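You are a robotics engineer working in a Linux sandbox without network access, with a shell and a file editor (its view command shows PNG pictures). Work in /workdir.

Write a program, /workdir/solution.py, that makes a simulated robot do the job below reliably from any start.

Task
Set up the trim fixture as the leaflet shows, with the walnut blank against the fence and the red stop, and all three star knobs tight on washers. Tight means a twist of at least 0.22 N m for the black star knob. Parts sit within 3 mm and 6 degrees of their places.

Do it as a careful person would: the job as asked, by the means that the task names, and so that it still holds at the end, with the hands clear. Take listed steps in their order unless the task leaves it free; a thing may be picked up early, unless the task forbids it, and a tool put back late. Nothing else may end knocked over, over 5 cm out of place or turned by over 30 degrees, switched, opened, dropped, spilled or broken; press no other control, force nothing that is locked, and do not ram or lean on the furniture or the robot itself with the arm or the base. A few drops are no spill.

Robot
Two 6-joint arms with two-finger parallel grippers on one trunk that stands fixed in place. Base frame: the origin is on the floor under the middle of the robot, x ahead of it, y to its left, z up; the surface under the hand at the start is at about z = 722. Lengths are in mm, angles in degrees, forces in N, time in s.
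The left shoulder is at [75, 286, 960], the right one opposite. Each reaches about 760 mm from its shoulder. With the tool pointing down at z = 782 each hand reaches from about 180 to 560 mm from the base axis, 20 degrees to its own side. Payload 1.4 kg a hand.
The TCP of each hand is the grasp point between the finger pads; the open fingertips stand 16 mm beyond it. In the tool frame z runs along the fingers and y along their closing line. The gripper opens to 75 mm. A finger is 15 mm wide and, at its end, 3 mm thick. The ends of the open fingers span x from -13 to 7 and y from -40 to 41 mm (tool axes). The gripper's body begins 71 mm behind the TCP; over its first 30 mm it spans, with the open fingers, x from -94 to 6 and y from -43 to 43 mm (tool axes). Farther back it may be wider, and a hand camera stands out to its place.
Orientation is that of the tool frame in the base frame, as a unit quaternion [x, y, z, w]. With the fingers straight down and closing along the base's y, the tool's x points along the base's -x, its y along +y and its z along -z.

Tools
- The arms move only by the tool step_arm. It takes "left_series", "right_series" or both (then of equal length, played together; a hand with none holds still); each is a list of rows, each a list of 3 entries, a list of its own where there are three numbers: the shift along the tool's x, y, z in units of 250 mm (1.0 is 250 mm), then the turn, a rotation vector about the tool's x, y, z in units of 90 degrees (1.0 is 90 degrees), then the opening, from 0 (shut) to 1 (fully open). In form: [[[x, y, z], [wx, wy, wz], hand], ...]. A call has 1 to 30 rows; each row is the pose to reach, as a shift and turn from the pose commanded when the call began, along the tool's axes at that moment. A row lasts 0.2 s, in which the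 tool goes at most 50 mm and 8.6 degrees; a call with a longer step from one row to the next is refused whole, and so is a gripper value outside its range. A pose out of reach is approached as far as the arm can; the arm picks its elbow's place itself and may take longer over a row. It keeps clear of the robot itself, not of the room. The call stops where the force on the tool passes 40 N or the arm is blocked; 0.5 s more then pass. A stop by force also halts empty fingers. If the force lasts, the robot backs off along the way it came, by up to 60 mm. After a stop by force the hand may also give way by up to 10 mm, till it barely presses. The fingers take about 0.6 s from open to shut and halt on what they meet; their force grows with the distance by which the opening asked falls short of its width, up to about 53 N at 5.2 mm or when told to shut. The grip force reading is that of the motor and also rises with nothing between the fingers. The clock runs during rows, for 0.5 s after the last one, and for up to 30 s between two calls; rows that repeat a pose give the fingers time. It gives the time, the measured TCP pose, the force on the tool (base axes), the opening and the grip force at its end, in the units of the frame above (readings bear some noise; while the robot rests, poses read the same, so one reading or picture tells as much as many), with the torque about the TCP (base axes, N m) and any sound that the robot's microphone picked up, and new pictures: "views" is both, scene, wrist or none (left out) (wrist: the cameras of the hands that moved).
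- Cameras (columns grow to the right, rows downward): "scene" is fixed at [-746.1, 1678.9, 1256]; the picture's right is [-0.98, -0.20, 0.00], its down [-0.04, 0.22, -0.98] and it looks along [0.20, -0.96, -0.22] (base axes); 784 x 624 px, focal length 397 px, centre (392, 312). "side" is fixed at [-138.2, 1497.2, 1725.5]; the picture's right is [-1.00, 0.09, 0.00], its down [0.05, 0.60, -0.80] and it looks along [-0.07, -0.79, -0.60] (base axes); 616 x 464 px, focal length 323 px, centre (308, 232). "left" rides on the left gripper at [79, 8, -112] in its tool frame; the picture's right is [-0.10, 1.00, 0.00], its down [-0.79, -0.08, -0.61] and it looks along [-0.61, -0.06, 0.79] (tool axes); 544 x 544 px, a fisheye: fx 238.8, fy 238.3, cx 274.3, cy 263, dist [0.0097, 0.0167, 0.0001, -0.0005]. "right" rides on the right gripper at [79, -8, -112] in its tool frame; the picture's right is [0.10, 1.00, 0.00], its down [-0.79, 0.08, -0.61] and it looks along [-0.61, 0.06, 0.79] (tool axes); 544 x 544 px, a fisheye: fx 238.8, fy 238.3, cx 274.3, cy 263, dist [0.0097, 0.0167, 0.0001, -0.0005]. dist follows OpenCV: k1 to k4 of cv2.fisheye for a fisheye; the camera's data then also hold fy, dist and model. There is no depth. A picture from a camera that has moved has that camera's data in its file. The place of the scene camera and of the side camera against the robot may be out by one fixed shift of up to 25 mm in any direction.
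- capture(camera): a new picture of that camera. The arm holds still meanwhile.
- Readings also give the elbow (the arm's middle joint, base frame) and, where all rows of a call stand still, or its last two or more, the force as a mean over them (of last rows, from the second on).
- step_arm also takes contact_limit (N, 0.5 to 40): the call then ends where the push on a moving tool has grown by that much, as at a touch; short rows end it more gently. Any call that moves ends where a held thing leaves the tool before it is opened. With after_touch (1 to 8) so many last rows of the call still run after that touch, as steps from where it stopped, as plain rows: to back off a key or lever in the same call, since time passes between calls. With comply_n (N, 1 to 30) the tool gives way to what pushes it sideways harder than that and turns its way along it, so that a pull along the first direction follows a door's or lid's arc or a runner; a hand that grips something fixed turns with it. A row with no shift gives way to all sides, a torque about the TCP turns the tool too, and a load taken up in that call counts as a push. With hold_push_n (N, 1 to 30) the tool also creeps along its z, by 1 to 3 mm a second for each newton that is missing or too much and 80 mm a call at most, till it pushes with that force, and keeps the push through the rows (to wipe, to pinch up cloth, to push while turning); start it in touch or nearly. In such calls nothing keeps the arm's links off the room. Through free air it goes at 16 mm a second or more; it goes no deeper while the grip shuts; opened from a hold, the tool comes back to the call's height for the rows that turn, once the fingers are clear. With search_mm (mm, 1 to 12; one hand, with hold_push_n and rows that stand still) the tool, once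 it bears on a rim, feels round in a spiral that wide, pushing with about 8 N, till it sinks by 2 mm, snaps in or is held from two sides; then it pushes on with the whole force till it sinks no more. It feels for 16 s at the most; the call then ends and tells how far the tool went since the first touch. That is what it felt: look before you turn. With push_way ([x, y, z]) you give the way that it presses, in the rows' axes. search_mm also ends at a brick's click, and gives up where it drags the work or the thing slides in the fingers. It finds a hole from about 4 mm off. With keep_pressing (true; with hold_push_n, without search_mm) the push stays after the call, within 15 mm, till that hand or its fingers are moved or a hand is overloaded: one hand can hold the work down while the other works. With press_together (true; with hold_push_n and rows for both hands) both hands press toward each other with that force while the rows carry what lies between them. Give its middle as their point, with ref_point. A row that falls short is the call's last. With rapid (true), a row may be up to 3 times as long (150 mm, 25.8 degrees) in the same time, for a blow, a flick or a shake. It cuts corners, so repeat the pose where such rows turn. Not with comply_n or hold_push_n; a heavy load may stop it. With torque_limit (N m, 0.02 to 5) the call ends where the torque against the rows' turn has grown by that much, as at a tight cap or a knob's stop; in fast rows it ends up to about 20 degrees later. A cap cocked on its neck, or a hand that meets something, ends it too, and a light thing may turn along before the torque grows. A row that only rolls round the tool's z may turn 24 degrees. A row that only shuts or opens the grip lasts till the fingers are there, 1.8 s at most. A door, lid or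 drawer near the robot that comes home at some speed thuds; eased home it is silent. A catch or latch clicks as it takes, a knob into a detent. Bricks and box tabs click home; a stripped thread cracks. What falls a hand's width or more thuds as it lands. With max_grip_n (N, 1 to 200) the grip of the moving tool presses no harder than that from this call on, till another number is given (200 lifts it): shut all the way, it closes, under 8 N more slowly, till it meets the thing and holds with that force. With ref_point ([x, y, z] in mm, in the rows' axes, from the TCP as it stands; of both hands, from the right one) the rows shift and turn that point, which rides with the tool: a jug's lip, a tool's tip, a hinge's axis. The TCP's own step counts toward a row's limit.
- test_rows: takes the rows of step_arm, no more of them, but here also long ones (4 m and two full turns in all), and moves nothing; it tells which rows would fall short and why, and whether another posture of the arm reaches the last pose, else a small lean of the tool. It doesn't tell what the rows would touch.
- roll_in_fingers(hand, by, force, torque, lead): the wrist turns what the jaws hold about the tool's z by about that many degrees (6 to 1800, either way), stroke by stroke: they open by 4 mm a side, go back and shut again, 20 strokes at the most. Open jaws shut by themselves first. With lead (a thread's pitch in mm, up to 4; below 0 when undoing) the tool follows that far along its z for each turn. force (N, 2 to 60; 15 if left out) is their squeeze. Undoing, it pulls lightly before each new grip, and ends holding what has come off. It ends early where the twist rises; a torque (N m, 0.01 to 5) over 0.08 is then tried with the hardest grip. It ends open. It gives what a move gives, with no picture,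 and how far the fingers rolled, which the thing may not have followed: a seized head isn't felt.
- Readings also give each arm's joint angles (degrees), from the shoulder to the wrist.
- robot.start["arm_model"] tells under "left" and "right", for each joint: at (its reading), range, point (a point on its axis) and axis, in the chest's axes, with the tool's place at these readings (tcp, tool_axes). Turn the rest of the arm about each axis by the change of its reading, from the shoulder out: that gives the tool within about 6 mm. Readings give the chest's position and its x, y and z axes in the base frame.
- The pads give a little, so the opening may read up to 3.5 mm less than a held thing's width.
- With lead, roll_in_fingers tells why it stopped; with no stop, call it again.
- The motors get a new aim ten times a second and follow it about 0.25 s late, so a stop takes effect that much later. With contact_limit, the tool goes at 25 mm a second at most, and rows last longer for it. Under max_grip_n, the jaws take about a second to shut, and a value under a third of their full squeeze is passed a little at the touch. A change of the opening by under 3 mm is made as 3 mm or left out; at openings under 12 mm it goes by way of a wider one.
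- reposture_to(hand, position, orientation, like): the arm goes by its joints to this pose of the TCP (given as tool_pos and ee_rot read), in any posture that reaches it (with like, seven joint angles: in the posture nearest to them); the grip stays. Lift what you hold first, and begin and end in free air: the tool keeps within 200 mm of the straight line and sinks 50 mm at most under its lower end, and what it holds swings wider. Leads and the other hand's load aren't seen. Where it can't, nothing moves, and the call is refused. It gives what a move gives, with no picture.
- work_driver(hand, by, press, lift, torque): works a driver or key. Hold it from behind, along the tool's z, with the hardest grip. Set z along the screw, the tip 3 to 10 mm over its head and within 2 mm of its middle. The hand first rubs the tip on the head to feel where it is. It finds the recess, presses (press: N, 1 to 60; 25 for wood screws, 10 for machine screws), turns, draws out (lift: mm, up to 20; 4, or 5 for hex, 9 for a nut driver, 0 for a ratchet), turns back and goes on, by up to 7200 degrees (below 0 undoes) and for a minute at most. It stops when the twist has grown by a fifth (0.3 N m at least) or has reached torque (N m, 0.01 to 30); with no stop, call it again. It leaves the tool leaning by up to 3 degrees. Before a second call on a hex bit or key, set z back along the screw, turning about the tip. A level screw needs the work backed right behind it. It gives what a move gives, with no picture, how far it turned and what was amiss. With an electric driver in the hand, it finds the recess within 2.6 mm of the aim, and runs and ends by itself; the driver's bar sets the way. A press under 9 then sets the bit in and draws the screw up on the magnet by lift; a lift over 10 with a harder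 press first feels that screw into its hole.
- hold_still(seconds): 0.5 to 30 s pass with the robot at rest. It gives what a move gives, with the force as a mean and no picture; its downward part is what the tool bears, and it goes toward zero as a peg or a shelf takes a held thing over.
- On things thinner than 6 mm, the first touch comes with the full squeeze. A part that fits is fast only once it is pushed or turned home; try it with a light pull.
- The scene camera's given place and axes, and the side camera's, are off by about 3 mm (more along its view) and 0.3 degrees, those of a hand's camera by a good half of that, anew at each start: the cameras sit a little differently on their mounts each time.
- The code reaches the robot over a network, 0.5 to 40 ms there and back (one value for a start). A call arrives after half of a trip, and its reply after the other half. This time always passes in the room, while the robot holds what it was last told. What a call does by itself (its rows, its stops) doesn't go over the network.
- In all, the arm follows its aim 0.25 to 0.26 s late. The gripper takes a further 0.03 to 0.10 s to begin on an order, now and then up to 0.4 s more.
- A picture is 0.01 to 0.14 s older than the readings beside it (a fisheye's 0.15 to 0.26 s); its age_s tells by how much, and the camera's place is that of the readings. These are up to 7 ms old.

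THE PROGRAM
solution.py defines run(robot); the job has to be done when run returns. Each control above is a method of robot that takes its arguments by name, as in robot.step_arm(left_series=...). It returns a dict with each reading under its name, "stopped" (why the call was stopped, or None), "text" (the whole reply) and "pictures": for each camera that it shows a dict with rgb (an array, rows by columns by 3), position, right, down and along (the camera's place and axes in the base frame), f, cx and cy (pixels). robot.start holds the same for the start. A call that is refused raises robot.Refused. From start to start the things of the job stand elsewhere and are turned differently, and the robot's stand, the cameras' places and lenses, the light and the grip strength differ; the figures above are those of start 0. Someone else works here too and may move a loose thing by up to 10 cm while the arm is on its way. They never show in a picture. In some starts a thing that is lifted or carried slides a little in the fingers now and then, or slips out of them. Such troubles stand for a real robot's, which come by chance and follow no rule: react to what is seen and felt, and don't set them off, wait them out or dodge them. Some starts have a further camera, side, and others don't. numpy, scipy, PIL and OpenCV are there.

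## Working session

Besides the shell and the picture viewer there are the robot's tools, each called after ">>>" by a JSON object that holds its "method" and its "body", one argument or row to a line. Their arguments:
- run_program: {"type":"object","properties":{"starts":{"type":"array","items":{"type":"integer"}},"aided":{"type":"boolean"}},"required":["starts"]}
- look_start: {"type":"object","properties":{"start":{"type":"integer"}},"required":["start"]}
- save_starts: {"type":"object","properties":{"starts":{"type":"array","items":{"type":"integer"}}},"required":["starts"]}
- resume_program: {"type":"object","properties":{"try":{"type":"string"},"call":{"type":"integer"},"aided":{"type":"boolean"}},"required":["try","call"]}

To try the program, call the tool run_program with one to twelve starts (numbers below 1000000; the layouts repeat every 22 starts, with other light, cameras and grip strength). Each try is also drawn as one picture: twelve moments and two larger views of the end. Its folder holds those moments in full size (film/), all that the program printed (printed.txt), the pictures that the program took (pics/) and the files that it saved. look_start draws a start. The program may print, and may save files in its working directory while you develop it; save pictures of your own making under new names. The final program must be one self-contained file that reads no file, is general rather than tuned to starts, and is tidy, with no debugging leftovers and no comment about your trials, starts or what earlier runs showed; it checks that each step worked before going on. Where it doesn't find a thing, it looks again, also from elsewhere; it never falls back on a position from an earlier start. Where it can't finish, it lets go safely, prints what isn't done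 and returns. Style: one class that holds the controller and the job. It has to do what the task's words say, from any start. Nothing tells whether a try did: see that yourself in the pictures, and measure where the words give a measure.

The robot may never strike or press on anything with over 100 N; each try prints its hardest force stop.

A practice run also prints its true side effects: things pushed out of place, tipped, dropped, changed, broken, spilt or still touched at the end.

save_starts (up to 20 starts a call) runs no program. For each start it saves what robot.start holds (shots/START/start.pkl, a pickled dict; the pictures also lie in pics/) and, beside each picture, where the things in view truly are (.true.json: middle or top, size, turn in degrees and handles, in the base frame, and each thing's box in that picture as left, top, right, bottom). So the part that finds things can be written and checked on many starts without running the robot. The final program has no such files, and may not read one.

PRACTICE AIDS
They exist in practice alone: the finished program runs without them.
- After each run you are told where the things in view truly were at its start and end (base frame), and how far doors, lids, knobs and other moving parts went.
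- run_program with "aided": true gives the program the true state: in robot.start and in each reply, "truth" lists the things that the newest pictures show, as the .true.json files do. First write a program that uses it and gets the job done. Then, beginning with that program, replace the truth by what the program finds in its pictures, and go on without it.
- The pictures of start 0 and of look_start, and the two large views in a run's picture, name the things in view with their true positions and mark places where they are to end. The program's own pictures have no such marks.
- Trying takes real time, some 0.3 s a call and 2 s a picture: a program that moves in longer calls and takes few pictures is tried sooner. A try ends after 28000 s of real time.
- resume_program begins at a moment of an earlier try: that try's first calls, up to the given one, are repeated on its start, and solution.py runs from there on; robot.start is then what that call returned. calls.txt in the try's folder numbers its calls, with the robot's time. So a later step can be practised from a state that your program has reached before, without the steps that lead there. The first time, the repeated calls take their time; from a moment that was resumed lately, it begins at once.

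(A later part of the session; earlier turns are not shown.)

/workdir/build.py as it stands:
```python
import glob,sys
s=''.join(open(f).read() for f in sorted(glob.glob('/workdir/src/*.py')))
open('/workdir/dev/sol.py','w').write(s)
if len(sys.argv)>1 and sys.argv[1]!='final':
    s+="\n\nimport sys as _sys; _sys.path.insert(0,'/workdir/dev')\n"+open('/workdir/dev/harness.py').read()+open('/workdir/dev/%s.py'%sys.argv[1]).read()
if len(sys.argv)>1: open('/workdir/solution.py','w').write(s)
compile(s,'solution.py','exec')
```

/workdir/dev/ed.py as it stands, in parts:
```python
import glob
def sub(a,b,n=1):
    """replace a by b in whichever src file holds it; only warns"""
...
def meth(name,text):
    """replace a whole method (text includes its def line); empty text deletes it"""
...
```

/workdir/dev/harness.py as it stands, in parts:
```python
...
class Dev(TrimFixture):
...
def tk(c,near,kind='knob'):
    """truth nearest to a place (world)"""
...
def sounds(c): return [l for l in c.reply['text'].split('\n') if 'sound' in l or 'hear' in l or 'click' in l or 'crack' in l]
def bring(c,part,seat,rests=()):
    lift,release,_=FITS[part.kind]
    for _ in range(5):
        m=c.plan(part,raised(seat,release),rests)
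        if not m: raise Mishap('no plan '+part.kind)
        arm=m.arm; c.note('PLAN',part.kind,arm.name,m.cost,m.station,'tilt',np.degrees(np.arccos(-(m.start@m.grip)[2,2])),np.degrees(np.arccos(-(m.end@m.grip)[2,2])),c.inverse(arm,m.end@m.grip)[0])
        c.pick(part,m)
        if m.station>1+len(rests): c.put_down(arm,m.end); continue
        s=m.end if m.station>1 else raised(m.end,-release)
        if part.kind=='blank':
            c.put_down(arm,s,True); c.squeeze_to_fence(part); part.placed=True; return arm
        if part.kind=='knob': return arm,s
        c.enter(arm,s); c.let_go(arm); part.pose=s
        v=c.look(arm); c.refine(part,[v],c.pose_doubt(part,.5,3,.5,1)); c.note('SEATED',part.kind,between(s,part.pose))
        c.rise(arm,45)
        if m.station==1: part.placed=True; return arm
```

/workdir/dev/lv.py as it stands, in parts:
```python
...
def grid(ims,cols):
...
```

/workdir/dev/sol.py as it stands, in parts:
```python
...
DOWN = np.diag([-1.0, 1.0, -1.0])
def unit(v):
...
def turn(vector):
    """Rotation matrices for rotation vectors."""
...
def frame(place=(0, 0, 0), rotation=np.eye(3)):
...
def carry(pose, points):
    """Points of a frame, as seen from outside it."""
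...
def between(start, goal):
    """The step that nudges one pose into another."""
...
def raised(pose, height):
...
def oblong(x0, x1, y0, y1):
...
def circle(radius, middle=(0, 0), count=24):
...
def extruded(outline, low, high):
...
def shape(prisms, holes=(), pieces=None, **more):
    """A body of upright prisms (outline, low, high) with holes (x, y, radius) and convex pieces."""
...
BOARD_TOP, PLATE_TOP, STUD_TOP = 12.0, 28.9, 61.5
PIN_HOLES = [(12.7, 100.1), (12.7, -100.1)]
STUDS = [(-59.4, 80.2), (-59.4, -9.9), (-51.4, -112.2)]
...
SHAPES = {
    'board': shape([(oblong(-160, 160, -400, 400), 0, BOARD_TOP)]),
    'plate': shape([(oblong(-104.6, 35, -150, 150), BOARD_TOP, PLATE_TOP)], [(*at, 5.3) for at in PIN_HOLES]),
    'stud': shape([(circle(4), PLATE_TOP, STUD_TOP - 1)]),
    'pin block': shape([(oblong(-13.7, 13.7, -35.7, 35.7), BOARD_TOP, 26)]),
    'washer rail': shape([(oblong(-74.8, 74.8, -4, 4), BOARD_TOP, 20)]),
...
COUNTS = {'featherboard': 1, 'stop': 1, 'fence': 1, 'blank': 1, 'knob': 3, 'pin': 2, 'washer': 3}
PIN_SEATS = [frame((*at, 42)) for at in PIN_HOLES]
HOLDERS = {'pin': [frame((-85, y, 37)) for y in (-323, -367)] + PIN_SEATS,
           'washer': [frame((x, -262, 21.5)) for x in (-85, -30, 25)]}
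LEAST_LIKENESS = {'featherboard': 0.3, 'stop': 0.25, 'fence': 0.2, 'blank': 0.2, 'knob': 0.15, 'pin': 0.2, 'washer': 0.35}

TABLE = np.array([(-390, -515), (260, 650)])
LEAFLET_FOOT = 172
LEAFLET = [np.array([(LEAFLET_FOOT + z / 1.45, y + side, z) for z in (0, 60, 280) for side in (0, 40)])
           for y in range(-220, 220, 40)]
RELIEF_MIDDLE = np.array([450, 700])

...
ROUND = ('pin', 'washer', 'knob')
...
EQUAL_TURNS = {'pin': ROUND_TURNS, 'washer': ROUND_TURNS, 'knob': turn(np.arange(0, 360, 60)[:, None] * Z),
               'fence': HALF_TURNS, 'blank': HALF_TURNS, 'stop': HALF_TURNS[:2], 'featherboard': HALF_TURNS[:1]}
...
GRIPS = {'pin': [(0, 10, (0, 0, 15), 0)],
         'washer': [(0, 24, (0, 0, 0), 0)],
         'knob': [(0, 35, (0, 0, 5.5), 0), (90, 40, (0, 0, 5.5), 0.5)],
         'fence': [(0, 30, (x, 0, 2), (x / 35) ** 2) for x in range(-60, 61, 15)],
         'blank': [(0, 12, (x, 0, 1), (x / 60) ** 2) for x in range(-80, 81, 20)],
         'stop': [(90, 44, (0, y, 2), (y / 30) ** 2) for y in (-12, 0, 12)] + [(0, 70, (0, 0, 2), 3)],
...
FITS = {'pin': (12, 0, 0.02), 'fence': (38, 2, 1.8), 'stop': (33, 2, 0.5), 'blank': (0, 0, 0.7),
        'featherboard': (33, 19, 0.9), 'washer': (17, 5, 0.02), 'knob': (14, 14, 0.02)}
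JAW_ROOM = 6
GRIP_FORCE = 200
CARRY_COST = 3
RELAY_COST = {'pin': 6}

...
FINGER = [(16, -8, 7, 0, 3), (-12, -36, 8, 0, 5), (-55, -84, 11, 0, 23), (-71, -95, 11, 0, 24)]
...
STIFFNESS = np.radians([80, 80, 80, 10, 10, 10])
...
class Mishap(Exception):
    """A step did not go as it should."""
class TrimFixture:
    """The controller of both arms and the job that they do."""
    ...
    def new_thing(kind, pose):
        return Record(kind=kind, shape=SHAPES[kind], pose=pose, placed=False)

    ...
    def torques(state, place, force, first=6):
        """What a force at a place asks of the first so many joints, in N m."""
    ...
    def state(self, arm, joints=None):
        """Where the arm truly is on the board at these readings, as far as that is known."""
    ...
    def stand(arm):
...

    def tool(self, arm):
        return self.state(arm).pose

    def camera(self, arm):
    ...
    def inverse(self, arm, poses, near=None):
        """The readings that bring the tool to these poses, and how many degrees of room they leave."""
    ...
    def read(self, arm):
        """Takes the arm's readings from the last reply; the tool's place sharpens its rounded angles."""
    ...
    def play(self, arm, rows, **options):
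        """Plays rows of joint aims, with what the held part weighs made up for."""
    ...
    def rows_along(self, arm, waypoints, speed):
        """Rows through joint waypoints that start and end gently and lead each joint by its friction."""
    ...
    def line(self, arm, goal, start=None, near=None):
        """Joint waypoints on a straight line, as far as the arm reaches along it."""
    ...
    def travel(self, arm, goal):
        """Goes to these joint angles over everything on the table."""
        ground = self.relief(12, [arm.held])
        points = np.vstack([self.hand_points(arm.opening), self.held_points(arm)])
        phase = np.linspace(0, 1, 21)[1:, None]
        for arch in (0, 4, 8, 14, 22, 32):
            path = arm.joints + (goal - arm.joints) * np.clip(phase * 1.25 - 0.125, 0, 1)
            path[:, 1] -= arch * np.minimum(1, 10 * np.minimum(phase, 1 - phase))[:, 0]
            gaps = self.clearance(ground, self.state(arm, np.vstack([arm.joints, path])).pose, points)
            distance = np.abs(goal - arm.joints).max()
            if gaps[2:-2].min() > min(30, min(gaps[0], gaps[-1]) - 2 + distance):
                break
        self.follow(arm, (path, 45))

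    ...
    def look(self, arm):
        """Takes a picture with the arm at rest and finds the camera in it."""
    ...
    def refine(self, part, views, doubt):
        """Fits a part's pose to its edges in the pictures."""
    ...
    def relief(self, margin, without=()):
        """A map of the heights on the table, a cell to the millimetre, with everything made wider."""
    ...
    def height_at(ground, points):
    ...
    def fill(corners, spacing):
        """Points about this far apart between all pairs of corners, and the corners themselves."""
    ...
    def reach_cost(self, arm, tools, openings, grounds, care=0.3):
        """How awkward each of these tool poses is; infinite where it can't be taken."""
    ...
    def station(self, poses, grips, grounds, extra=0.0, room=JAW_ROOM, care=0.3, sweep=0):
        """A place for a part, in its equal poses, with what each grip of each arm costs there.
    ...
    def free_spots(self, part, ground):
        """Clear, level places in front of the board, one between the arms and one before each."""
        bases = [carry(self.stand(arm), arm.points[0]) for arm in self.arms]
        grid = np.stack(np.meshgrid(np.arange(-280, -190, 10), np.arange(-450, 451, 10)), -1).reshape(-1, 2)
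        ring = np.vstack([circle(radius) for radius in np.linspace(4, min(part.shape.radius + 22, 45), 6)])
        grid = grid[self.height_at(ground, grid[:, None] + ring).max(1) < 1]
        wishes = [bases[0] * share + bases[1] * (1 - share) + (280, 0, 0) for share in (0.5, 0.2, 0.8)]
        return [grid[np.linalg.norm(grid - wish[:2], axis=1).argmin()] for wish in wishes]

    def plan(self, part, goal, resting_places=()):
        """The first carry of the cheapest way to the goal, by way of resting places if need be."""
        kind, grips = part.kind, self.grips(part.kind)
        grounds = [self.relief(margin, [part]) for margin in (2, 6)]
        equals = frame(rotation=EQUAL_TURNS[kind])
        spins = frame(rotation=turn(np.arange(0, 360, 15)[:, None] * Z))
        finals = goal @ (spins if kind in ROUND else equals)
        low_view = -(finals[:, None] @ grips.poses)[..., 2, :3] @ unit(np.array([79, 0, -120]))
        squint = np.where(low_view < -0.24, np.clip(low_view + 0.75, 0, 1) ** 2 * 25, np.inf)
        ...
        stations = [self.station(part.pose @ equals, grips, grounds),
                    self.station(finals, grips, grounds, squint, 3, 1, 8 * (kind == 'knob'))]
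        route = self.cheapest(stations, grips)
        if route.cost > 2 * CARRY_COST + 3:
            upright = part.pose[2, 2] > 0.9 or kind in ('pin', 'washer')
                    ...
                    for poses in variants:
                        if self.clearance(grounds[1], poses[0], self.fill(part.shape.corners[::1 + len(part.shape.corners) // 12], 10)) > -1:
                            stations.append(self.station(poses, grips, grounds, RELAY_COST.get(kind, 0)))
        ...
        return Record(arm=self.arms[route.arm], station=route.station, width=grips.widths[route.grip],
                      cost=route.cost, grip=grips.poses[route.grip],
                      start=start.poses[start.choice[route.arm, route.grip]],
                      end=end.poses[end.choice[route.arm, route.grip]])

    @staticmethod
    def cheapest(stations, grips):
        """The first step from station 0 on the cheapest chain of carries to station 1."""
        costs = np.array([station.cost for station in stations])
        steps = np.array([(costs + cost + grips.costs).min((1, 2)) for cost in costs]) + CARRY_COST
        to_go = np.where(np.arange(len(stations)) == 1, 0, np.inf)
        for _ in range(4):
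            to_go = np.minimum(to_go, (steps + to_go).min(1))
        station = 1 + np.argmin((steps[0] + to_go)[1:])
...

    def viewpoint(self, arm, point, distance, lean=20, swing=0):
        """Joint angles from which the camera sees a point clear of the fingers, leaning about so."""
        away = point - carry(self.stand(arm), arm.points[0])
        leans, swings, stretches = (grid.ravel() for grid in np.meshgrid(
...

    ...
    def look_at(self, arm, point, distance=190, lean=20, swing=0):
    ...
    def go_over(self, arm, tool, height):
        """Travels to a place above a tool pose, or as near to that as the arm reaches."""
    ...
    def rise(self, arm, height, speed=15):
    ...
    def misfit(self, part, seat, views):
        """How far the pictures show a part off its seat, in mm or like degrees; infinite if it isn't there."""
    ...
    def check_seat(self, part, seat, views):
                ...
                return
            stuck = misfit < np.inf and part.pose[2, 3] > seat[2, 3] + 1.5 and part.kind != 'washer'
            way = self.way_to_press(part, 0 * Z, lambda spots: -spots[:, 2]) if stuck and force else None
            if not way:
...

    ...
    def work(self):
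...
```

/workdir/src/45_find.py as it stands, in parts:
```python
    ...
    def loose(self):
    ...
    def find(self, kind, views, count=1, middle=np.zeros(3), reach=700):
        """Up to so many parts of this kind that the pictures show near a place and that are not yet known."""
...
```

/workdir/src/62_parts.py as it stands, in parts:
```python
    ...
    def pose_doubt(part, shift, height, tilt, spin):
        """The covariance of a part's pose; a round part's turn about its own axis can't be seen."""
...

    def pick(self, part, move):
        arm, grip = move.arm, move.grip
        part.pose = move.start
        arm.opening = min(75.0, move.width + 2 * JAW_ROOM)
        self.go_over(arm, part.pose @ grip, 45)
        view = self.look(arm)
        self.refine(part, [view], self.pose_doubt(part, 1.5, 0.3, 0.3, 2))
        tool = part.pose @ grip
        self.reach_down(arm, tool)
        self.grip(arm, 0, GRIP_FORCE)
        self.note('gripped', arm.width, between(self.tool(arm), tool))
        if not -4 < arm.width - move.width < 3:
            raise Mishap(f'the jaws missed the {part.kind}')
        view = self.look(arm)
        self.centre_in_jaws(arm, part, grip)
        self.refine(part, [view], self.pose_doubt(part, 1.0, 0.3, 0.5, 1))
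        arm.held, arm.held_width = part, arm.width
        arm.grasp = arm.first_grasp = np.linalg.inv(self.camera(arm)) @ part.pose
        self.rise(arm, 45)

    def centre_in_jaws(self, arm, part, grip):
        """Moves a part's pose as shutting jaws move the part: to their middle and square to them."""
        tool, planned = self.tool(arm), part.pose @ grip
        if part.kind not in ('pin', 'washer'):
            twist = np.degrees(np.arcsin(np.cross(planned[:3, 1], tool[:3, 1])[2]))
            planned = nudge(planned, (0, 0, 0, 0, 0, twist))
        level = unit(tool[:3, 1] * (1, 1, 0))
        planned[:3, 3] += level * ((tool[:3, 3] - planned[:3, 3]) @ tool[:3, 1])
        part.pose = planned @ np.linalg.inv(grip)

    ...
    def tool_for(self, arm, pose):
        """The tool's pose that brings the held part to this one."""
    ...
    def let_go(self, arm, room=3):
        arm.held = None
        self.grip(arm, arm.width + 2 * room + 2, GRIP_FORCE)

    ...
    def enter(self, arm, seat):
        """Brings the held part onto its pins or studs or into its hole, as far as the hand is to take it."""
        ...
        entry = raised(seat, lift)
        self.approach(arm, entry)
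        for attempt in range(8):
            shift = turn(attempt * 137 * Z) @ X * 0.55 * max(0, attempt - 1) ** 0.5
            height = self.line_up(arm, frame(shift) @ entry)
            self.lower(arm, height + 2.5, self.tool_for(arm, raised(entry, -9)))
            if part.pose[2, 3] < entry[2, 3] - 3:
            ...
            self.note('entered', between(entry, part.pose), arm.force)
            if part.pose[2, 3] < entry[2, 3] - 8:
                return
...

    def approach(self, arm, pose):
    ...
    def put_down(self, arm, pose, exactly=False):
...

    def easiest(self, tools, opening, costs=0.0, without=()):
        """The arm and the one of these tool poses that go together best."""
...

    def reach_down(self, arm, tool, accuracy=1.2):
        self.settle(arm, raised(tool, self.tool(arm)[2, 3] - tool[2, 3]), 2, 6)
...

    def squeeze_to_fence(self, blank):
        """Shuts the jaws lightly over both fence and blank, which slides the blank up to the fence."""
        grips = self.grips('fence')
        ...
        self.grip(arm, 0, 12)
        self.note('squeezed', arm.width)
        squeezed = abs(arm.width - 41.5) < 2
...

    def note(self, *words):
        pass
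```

```bash
cd /workdir; export OMP_NUM_THREADS=1 OPENBLAS_NUM_THREADS=1; cat >> src/45_find.py <<'E'
    def close_views(self, place):
        """Pictures of a place from two sides, by the nearer hand."""
        for arm in sorted(self.arms, key=lambda arm: np.linalg.norm(self.base(arm) - place)):
            views = [self.look_at(arm, place, 200, 15, swing) for swing in (-25, 25)]
            views = [view for view in views if view and view.located]
            if views:
                return views
        return []

    def fetch(self, kind, goal):
        """A loose part of this kind, freshly seen: where it was last, or else anywhere on the table."""
        place, tries = HOLDERS.get(kind, [goal])[0][:3, 3], 0
        known = [part for part in self.loose() if part.kind == kind]
        if known:
            last = min(known, key=lambda part: np.linalg.norm((part.pose - goal)[:3, 3]) + 400 * part.tries)
            place, tries = last.pose[:3, 3] * (1, 1, 0) + 25 * Z, last.tries
            self.parts = [part for part in self.parts if part is not last]
        others = np.stack(np.meshgrid((-270, -80, 90), np.arange(-440, 441, 220), [BOARD_TOP]), -1).reshape(-1, 3)
        for at in [place, *sorted(others, key=lambda other: np.linalg.norm(other - place))]:
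            missing = COUNTS[kind] - sum(part.kind == kind for part in self.parts)
            found = self.find(kind, self.close_views(at), missing, at, 150 + SHAPES[kind].radius)
            self.note('fetch', kind, at, [(round(part.likeness, 2), part.pose[:3, 3].round(1).tolist()) for part in found])
            if found:
                self.parts += found
                part = min(found, key=lambda part: np.linalg.norm(part.pose[:3, 3] - at))
                part.tries = tries
                return part
        raise Mishap(f'no loose {kind} is to be seen')

E
cat > src/63_press.py <<'E'
    # Pressing and dragging

    def easiest(self, paths, opening, costs=0.0, without=()):
        """The arm and the one of these paths of tool poses that go together best, if any do."""
        grounds = [self.relief(margin, without) for margin in (2, 6)]
        tools = paths.reshape(-1, 4, 4)
        costs = np.array([self.reach_cost(arm, tools, np.full(len(tools), opening), grounds)
                          .reshape(len(paths), -1).max(1) + costs for arm in self.arms])
        arm, path = np.unravel_index(costs.argmin(), costs.shape)
        return Record(arm=self.arms[arm], path=paths[path], cost=costs.min()) if np.isfinite(costs.min()) else None

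    def squeeze_to_fence(self, blank):
        """Shuts the jaws lightly over both fence and blank, which slides the blank up to the fence."""
        grips = self.grips('fence')
        middle = frame((PIN_HOLES[0][0] - 6, blank.pose[1, 3], PLATE_TOP + 16), turn(90 * Z))
        way = self.easiest(middle @ grips.poses, 75, grips.costs)
        if not way:
            raise Mishap('neither hand can span the fence and the blank')
        arm = way.arm
        arm.opening = 75.0
        self.go_over(arm, way.path, 40)
        self.look(arm)
        self.reach_down(arm, way.path, 2)
        self.grip(arm, 0, 12)
        self.note('squeezed', arm.width)
        self.let_go(arm)
        self.rise(arm, 45)
        return arm

    def way_to_press(self, part, shift, spot_costs):
        """How a hand best sets the tip of its shut fingers on a part's top and moves it by a shift."""
        up = np.eye(3)[np.abs(part.pose[2, :3]).argmax()]
        up = up * np.sign(part.pose[2, :3] @ up)
        spots = np.array([point for _, _, point, _ in GRIPS[part.kind]]) * (1 - np.abs(up))
        spots = carry(part.pose, spots + up * (part.shape.corners @ up).max())
        yaws, leans, rolls = (grid.reshape(-1, 1) for grid in np.meshgrid(
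            np.arange(-60, 61, 20), np.arange(0, 56, 5), np.arange(-60, 61, 30)))
        rotations = turn(yaws * Z) @ turn(-leans * Y) @ turn(rolls * Z) @ DOWN
        end, left, right, _, thickness = FINGER[0]
        corners = carry(frame(rotation=rotations), extruded(oblong(left, right, -thickness, thickness), end, end))
        lowest = corners[..., 2:] < corners[..., 2:].min(1, keepdims=True) + 0.01
        tips = (corners * lowest).sum(1) / lowest.sum(1)
        places = (spots[:, None] - tips)[:, :, None] + np.linspace(0, 1, 3)[:, None] * shift
        paths = frame(places, rotations[:, None]).reshape(-1, 3, 4, 4)
        return self.easiest(paths, 0, np.repeat(spot_costs(spots), len(rotations)), [part])

    def press(self, part, way, force=8):
        """Bears on a part with the fingertips along a path, by aiming the soft joints so far beyond it."""
        arm, start, end = way.arm, way.path[0], way.path[-1]
        arm.opening = 0.0
        self.go_over(arm, start, 30)
        self.confirm(part, self.look(arm))
        self.reach_down(arm, raised(start, 1), 2)
        push = force * (0.4 * unit((end - start)[:3, 3]) - Z)
        first = self.inverse(arm, start, arm.joints)[0]
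        rows = np.array([first] * 4 + self.rows_along(arm, [first, *self.line(arm, end, start)], 4))
        states = self.state(arm, rows)
        lead = self.torques(states, carry(states.pose, (0, 0, 16)), push) / STIFFNESS
        rows += lead * np.minimum(1, np.arange(1, len(rows) + 1) / 4)[:, None]
        self.play(arm, [*rows, rows[-1], rows[-1]])
        self.note('pressed', between(end, self.tool(arm)), arm.force)
        self.play(arm, [arm.joints] * 2)
        self.rise(arm, 45)
        part.pose = frame((end - start)[:3, 3]) @ part.pose

    def way_to_drag(self, part):
        """How to draw a part that lies too awkwardly for the jaws to a better place close by."""
        grips, equals = self.grips(part.kind), frame(rotation=EQUAL_TURNS[part.kind])
        ground, *grounds = (self.relief(margin, [part]) for margin in (0, 2, 6))
        body = self.body(part)
        body = carry(part.pose, body - 1.5 * np.sign(body))
        level = self.height_at(ground, body).max()
        bases = np.array([self.base(arm)[:2] for arm in self.arms])
        choices = []
        for direction in circle(1, count=16):
            shifts = np.arange(5, 111, 5)[:, None] * np.r_[direction, 0]
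            blocked = self.height_at(ground, body + shifts[:, None]).max(1) > level + 2
            for shift in shifts[:max(0, np.argmax(np.r_[blocked, True]) - 1)][:2:-6]:
                pose = frame(shift) @ part.pose
                before, after = (np.linalg.norm(bases - at[:2, 3], axis=1).min() for at in (part.pose, pose))
                if after < max(before - 8, 450):
                    cost = (self.station(pose @ equals, grips, grounds).cost + grips.costs).min()
                    step_down = self.height_at(ground, pose[:3, 3]) < level - 2
                    choices.append((min(cost, 12) + max(after, 450) / 30 + 3 * step_down, shift))

        def awkwardness(spots):
            overhang = self.height_at(ground, spots) < level - 2
            return 2 * overhang + (np.linalg.norm((spots - part.pose[:3, 3])[:, :2], axis=1) / 45) ** 2

        ways = (self.way_to_press(part, shift, awkwardness) for _, shift in sorted(choices, key=lambda pair: pair[0]))
        return next(filter(None, ways), None)

E
cat > /tmp/e.py <<'E'
from ed import *
sub("""PIN_SEATS = [frame((*at, 42)) for at in PIN_HOLES]
""","""PIN_SEATS = [frame((*at, 42)) for at in PIN_HOLES]
SEATS = {'pin': PIN_SEATS,
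         'fence': [frame((12.7, 0, PLATE_TOP + 15), turn(90 * Z))],
         'stop': [frame((-38.4, -112.2, PLATE_TOP + 8), turn(-90 * Z))],
         'blank': [frame((-8.3, 19.8, PLATE_TOP + 10), turn(90 * Z))],
         'featherboard': [frame((-44.8, 35.15, PLATE_TOP + 8), turn(-90 * Z))],
         'washer': [frame((*at, PLATE_TOP + 17.5)) for at in STUDS],
         'knob': [frame((*at, PLATE_TOP + 31)) for at in STUDS]}
BESIDE_FENCE = frame((-10.7, -0.8, 0))
""")
sub("LEAST_LIKENESS = {'featherboard': 0.3, 'stop': 0.25, 'fence': 0.2, 'blank': 0.2, 'knob': 0.15, 'pin': 0.2, 'washer': 0.35}",
    "LEAST_LIKENESS = {'featherboard': 0.25, 'stop': 0.25, 'fence': 0.2, 'blank': 0.2, 'knob': 0.18, 'pin': 0.18,\n                  'washer': 0.33}")
sub("'knob': (14, 14, 0.02)}","'knob': (14, 7.4, 0.02)}")
sub("CARRY_COST = 3\n","PITCH = 1.25\nTIGHT = 0.5\nCARRY_COST = 3\n")
sub("pose=pose, placed=False)","pose=pose, placed=False, tries=0)")
sub("    def tool(self, arm):\n","    def base(self, arm):\n        return carry(self.stand(arm), arm.points[0])\n\n    def tool(self, arm):\n")
sub("bases = [carry(self.stand(arm), arm.points[0]) for arm in self.arms]","bases = [self.base(arm) for arm in self.arms]")
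sub("away = point - carry(self.stand(arm), arm.points[0])","away = point - self.base(arm)")
sub("def plan(self, part, goal, resting_places=()):","def plan(self, part, goal, resting_places=(), direct=True):")
sub("3, 1, 8 * (kind == 'knob'))]\n        route = self.cheapest(stations, grips)\n","3, 1, 4 * (kind == 'knob'))]\n        route = self.cheapest(stations, grips, direct)\n")
sub("self.fill(part.shape.corners[::1 + len(part.shape.corners) // 12], 10))","self.body(part))")
sub("            route = self.cheapest(stations, grips)\n","            route = self.cheapest(stations, grips, direct)\n")
sub("cost=route.cost, grip=grips.poses[route.grip],\n","cost=route.cost, grip=grips.poses[route.grip],\n                      strain=start.cost[route.arm, route.grip] + grips.costs[route.grip],\n")
sub("def cheapest(stations, grips):","def cheapest(stations, grips, direct):")
sub("+ CARRY_COST\n        to_go","+ CARRY_COST\n        if not direct:\n            steps[0, 1] = np.inf\n        to_go")
meth('held_points','''
    def body(self, part):
        """Points all over a part, in its own frame."""
        return np.vstack([self.fill(piece.corners[::1 + len(piece.corners) // 12], 10) for piece in part.shape.pieces])

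    def held_points(self, arm):
        if not arm.held:
            return np.zeros((0, 3))
        return carry(np.linalg.inv(self.tool(arm)) @ arm.held.pose, self.body(arm.held))
''')
meth('pick','''
    def pick(self, part, move):
        arm, grip = move.arm, move.grip
        part.pose = move.start
        arm.opening = min(75.0, move.width + 2 * JAW_ROOM)
        self.go_over(arm, part.pose @ grip, 45)
        self.confirm(part, self.look(arm))
        tool = part.pose @ grip
        self.reach_down(arm, tool)
        self.grip(arm, 0)
        self.note('gripped', arm.width, between(self.tool(arm), tool))
        if not -4 < arm.width - move.width < 3:
            raise Mishap(f'the jaws missed the {part.kind}')
        view = self.look(arm)
        arm.origin = part.pose
        self.centre_in_jaws(arm, part, grip)
        self.refine(part, [view], self.pose_doubt(part, 1.0, 0.3, 0.5, 1))
        arm.held, arm.held_width = part, arm.width
        arm.grasp = arm.first_grasp = np.linalg.inv(self.camera(arm)) @ part.pose
        self.rise(arm, 45)

    def confirm(self, part, view):
        """Makes sure that a part still lies where it was seen; each further try at it asks for less."""
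        likeness = self.likeness(part, [view], self.refine(part, [view], self.pose_doubt(part, 1.5, 0.3, 0.3, 2)))
        self.note('hover', part.kind, likeness)
        part.tries += 1
        if likeness < LEAST_LIKENESS[part.kind] * 0.7 ** part.tries:
            raise Mishap(f'the {part.kind} is no longer where it was')
''')
sub("self.grip(arm, arm.width + 2 * room + 2, GRIP_FORCE)","self.grip(arm, arm.width + 2 * room + 2)")
sub("GRIP_FORCE = 200\n","")
sub("self.tool_for(arm, raised(entry, -9)))","self.tool_for(arm, raised(entry, max(-9, release - lift - 1))))")
sub("if part.pose[2, 3] < entry[2, 3] - 8:","if part.pose[2, 3] < entry[2, 3] - min(8, lift - release - 2):")
sub("        self.approach(arm, entry)\n        for attempt","""        self.approach(arm, entry)
        if self.inverse(arm, self.tool_for(arm, raised(seat, release)))[1] < 0:
            raise Mishap(f'the {part.kind} sits too badly in the fingers')
        for attempt""")
s=open('/workdir/src/62_parts.py').read()
a=s.index('    def easiest'); b=s.index('    def reach_down'); c=s.index('    def squeeze_to_fence'); d=s.index('    def note')
s=s[:a]+'''    def set_aside(self, arm, pose):
        """Leaves the held part in a resting place, which for a pin may be a hole."""
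        if arm.held.kind == 'pin' and any(np.linalg.norm((hole - pose)[:3, 3]) < 4 for hole in HOLDERS['pin']):
            self.enter(arm, pose)
            self.let_go(arm)
            self.rise(arm, 45)
        else:
            self.put_down(arm, pose)

'''+s[b:c]+s[d:]
open('/workdir/src/62_parts.py','w').write(s)
E
PYTHONPATH=dev python3 /tmp/e.py; python3 build.py; cd dev; (python3 t30.py 0 1 2 3 4 5 6 7 8 9 10 >/tmp/o1 2>&1 & python3 t30.py 11 12 13 14 15 16 17 18 19 20 21 >/tmp/o2 2>&1; wait); cat /tmp/o1 /tmp/o2
```

```text
0 stop r c12.7 st34 tilt 34/35 w70 s4.4 3s
   fb l c6.7 st1 tilt 20/20 w59 s1.3 0s
1 stop NONE 3s > DRAG l c1.8 sh[-34, 83] tilt45 roll0 0s > l c10.0 st34 tilt 34/35 w44 s1.6 3s
   fb l c6.5 st1 tilt 20/20 w59 s1.1 0s
2 stop NONE 3s > DRAG l c2.2 sh[-74, 74] tilt45 roll0 0s > l c12.1 st8 tilt 24/24 w70 s4.0 3s
   fb l c6.5 st1 tilt 20/20 w59 s1.1 0s
3 stop ok l c11.3 st6 tilt 35/34 w44
   fb l c12.4 st2 tilt 45/45 w59 s3.2 0s
4 stop NONE 3s > DRAG l c1.7 sh[-53, 53] tilt45 roll0 1s > l c12.4 st8 tilt 29/29 w70 s4.1 4s
   fb NONE 1s > DRAG l c1.0 sh[-97, -40] tilt35 roll0 2s > l c3.8 st1 tilt 0/0 w59 s0.5 0s
5 stop ok r c9.1 st4 tilt 24/24 w44
   fb NONE 1s > DRAG l c0.8 sh[-97, -40] tilt30 roll0 2s > l c4.3 st1 tilt 9/9 w59 s0.6 0s
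6 stop ok l c11.0 st11 tilt 24/24 w70
   fb l c12.2 st11 tilt 45/45 w59 s3.2 1s
7 stop NONE 4s > DRAG r c1.4 sh[-97, 40] tilt40 roll0 1s > r c10.3 st4 tilt 24/24 w44 s1.3 3s
   fb l c3.8 st1 tilt 0/0 w59 s0.5 0s
8 stop r c15.5 st8 tilt 50/50 w44 s4.6 3s
   fb l c8.0 st1 tilt 25/24 w59 s2.6 0s
9 stop NONE 3s > DRAG r c5.0 sh[-105, 0] tilt50 roll22 0s > r c9.7 st36 tilt 34/34 w44 s1.9 3s
   fb l c10.0 st6 tilt 34/34 w59 s1.8 1s
10 stop NONE 3s > DRAG l c1.8 sh[-38, 92] tilt45 roll0 0s > l c9.3 st34 tilt 29/30 w44 s1.3 3s
   fb l c4.0 st1 tilt 0/0 w59 s0.7 0s
11 stop NONE 2s > DRAG l c1.8 sh[-67, 67] tilt45 roll0 0s > l c12.0 st8 tilt 24/24 w70 s4.0 3s
   fb l c5.6 st1 tilt 15/15 w59 s1.2 0s
12 stop r c15.7 st6 tilt 40/39 w70 s5.8 3s > DRAG r c1.4 sh[-105, 0] tilt40 roll0 1s > r c9.0 st11 tilt 20/20 w44 s1.1 3s
   fb l c4.1 st1 tilt 0/0 w59 s0.8 0s
13 stop ok l c9.6 st2 tilt 34/34 w44
   fb l c4.1 st1 tilt 9/9 w59 s0.7 0s
14 stop ok l c11.1 st9 tilt 39/39 w44
   fb l c4.4 st1 tilt 9/9 w59 s0.6 0s
15 stop ok l c12.7 st2 tilt 39/39 w44
   fb l c5.5 st1 tilt 20/20 w59 s1.2 0s
16 stop ok l c10.0 st1 tilt 34/34 w44
   fb l c6.6 st1 tilt 15/15 w59 s2.9 0s
17 stop NONE 4s > DRAG r c4.7 sh[-97, -40] tilt50 roll-22 0s > r c9.0 st8 tilt 24/24 w44 s2.1 3s
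   fb l c4.4 st1 tilt 15/15 w59 s0.5 0s
18 stop ok l c11.5 st9 tilt 39/39 w44
   fb l c4.1 st1 tilt 9/9 w59 s0.7 0s
19 stop l c13.3 st11 tilt 40/39 w70 s5.1 3s > DRAG l c1.4 sh[-40, 97] tilt40 roll0 1s > l c10.6 st9 tilt 40/39 w44 s2.6 3s
   fb l c10.8 st2 tilt 35/34 w59 s3.0 1s
20 stop r c15.7 st6 tilt 39/39 w70 s5.9 3s > DRAG r c1.5 sh[-105, 0] tilt40 roll0 1s > r c9.3 st11 tilt 9/9 w44 s1.6 3s
   fb NONE 1s > DRAG l c0.6 sh[-74, -74] tilt25 roll0 2s > l c3.6 st1 tilt 0/0 w59 s0.3 0s
21 stop r c16.7 st13 tilt 45/45 w70 s5.8 3s > DRAG r c2.1 sh[-97, -40] tilt50 roll0 1s > l c11.2 st6 tilt 34/34 w44 s1.7 3s
   fb l c4.0 st1 tilt 0/0 w59 s0.7 0s
```

```bash
cd /workdir; PYTHONPATH=dev python3 - <<'E'
from ed import *
sub("and part.kind != 'washer'\n            way","and part.kind not in ROUND[1:]\n            way")
s=open('/workdir/dev/harness.py').read()
s=s[:s.index('def bring')]
s+='''
def _misfit(s,part,seat,views):
    r=TrimFixture.misfit(s,part,seat,views); s.note('   seat-truth',len(views),part.pose[:3,3],tk(s,seat[:3,3],part.kind)); return r
Dev.misfit=_misfit
def _confirm(s,part,view):
    try: TrimFixture.confirm(s,part,view)
    finally: s.note('   hover-truth',part.pose[:3,3],tk(s,part.pose[:3,3],part.kind))
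Dev.confirm=_confirm
'''
open('/workdir/dev/harness.py','w').write(s)
E
cat > dev/e6.py <<'E'
def run(robot):
    c=Dev(robot)
    try: c.work()
    except Exception: c.note(traceback.format_exc()); print(traceback.format_exc()[-200:])
    c.note('END t=%.0f real=%.0f cpu=%.0f'%(c.reply['time'],time.time()-c.t0,time.process_time()))
E
python3 build.py e6
```

```text
(no output)
```

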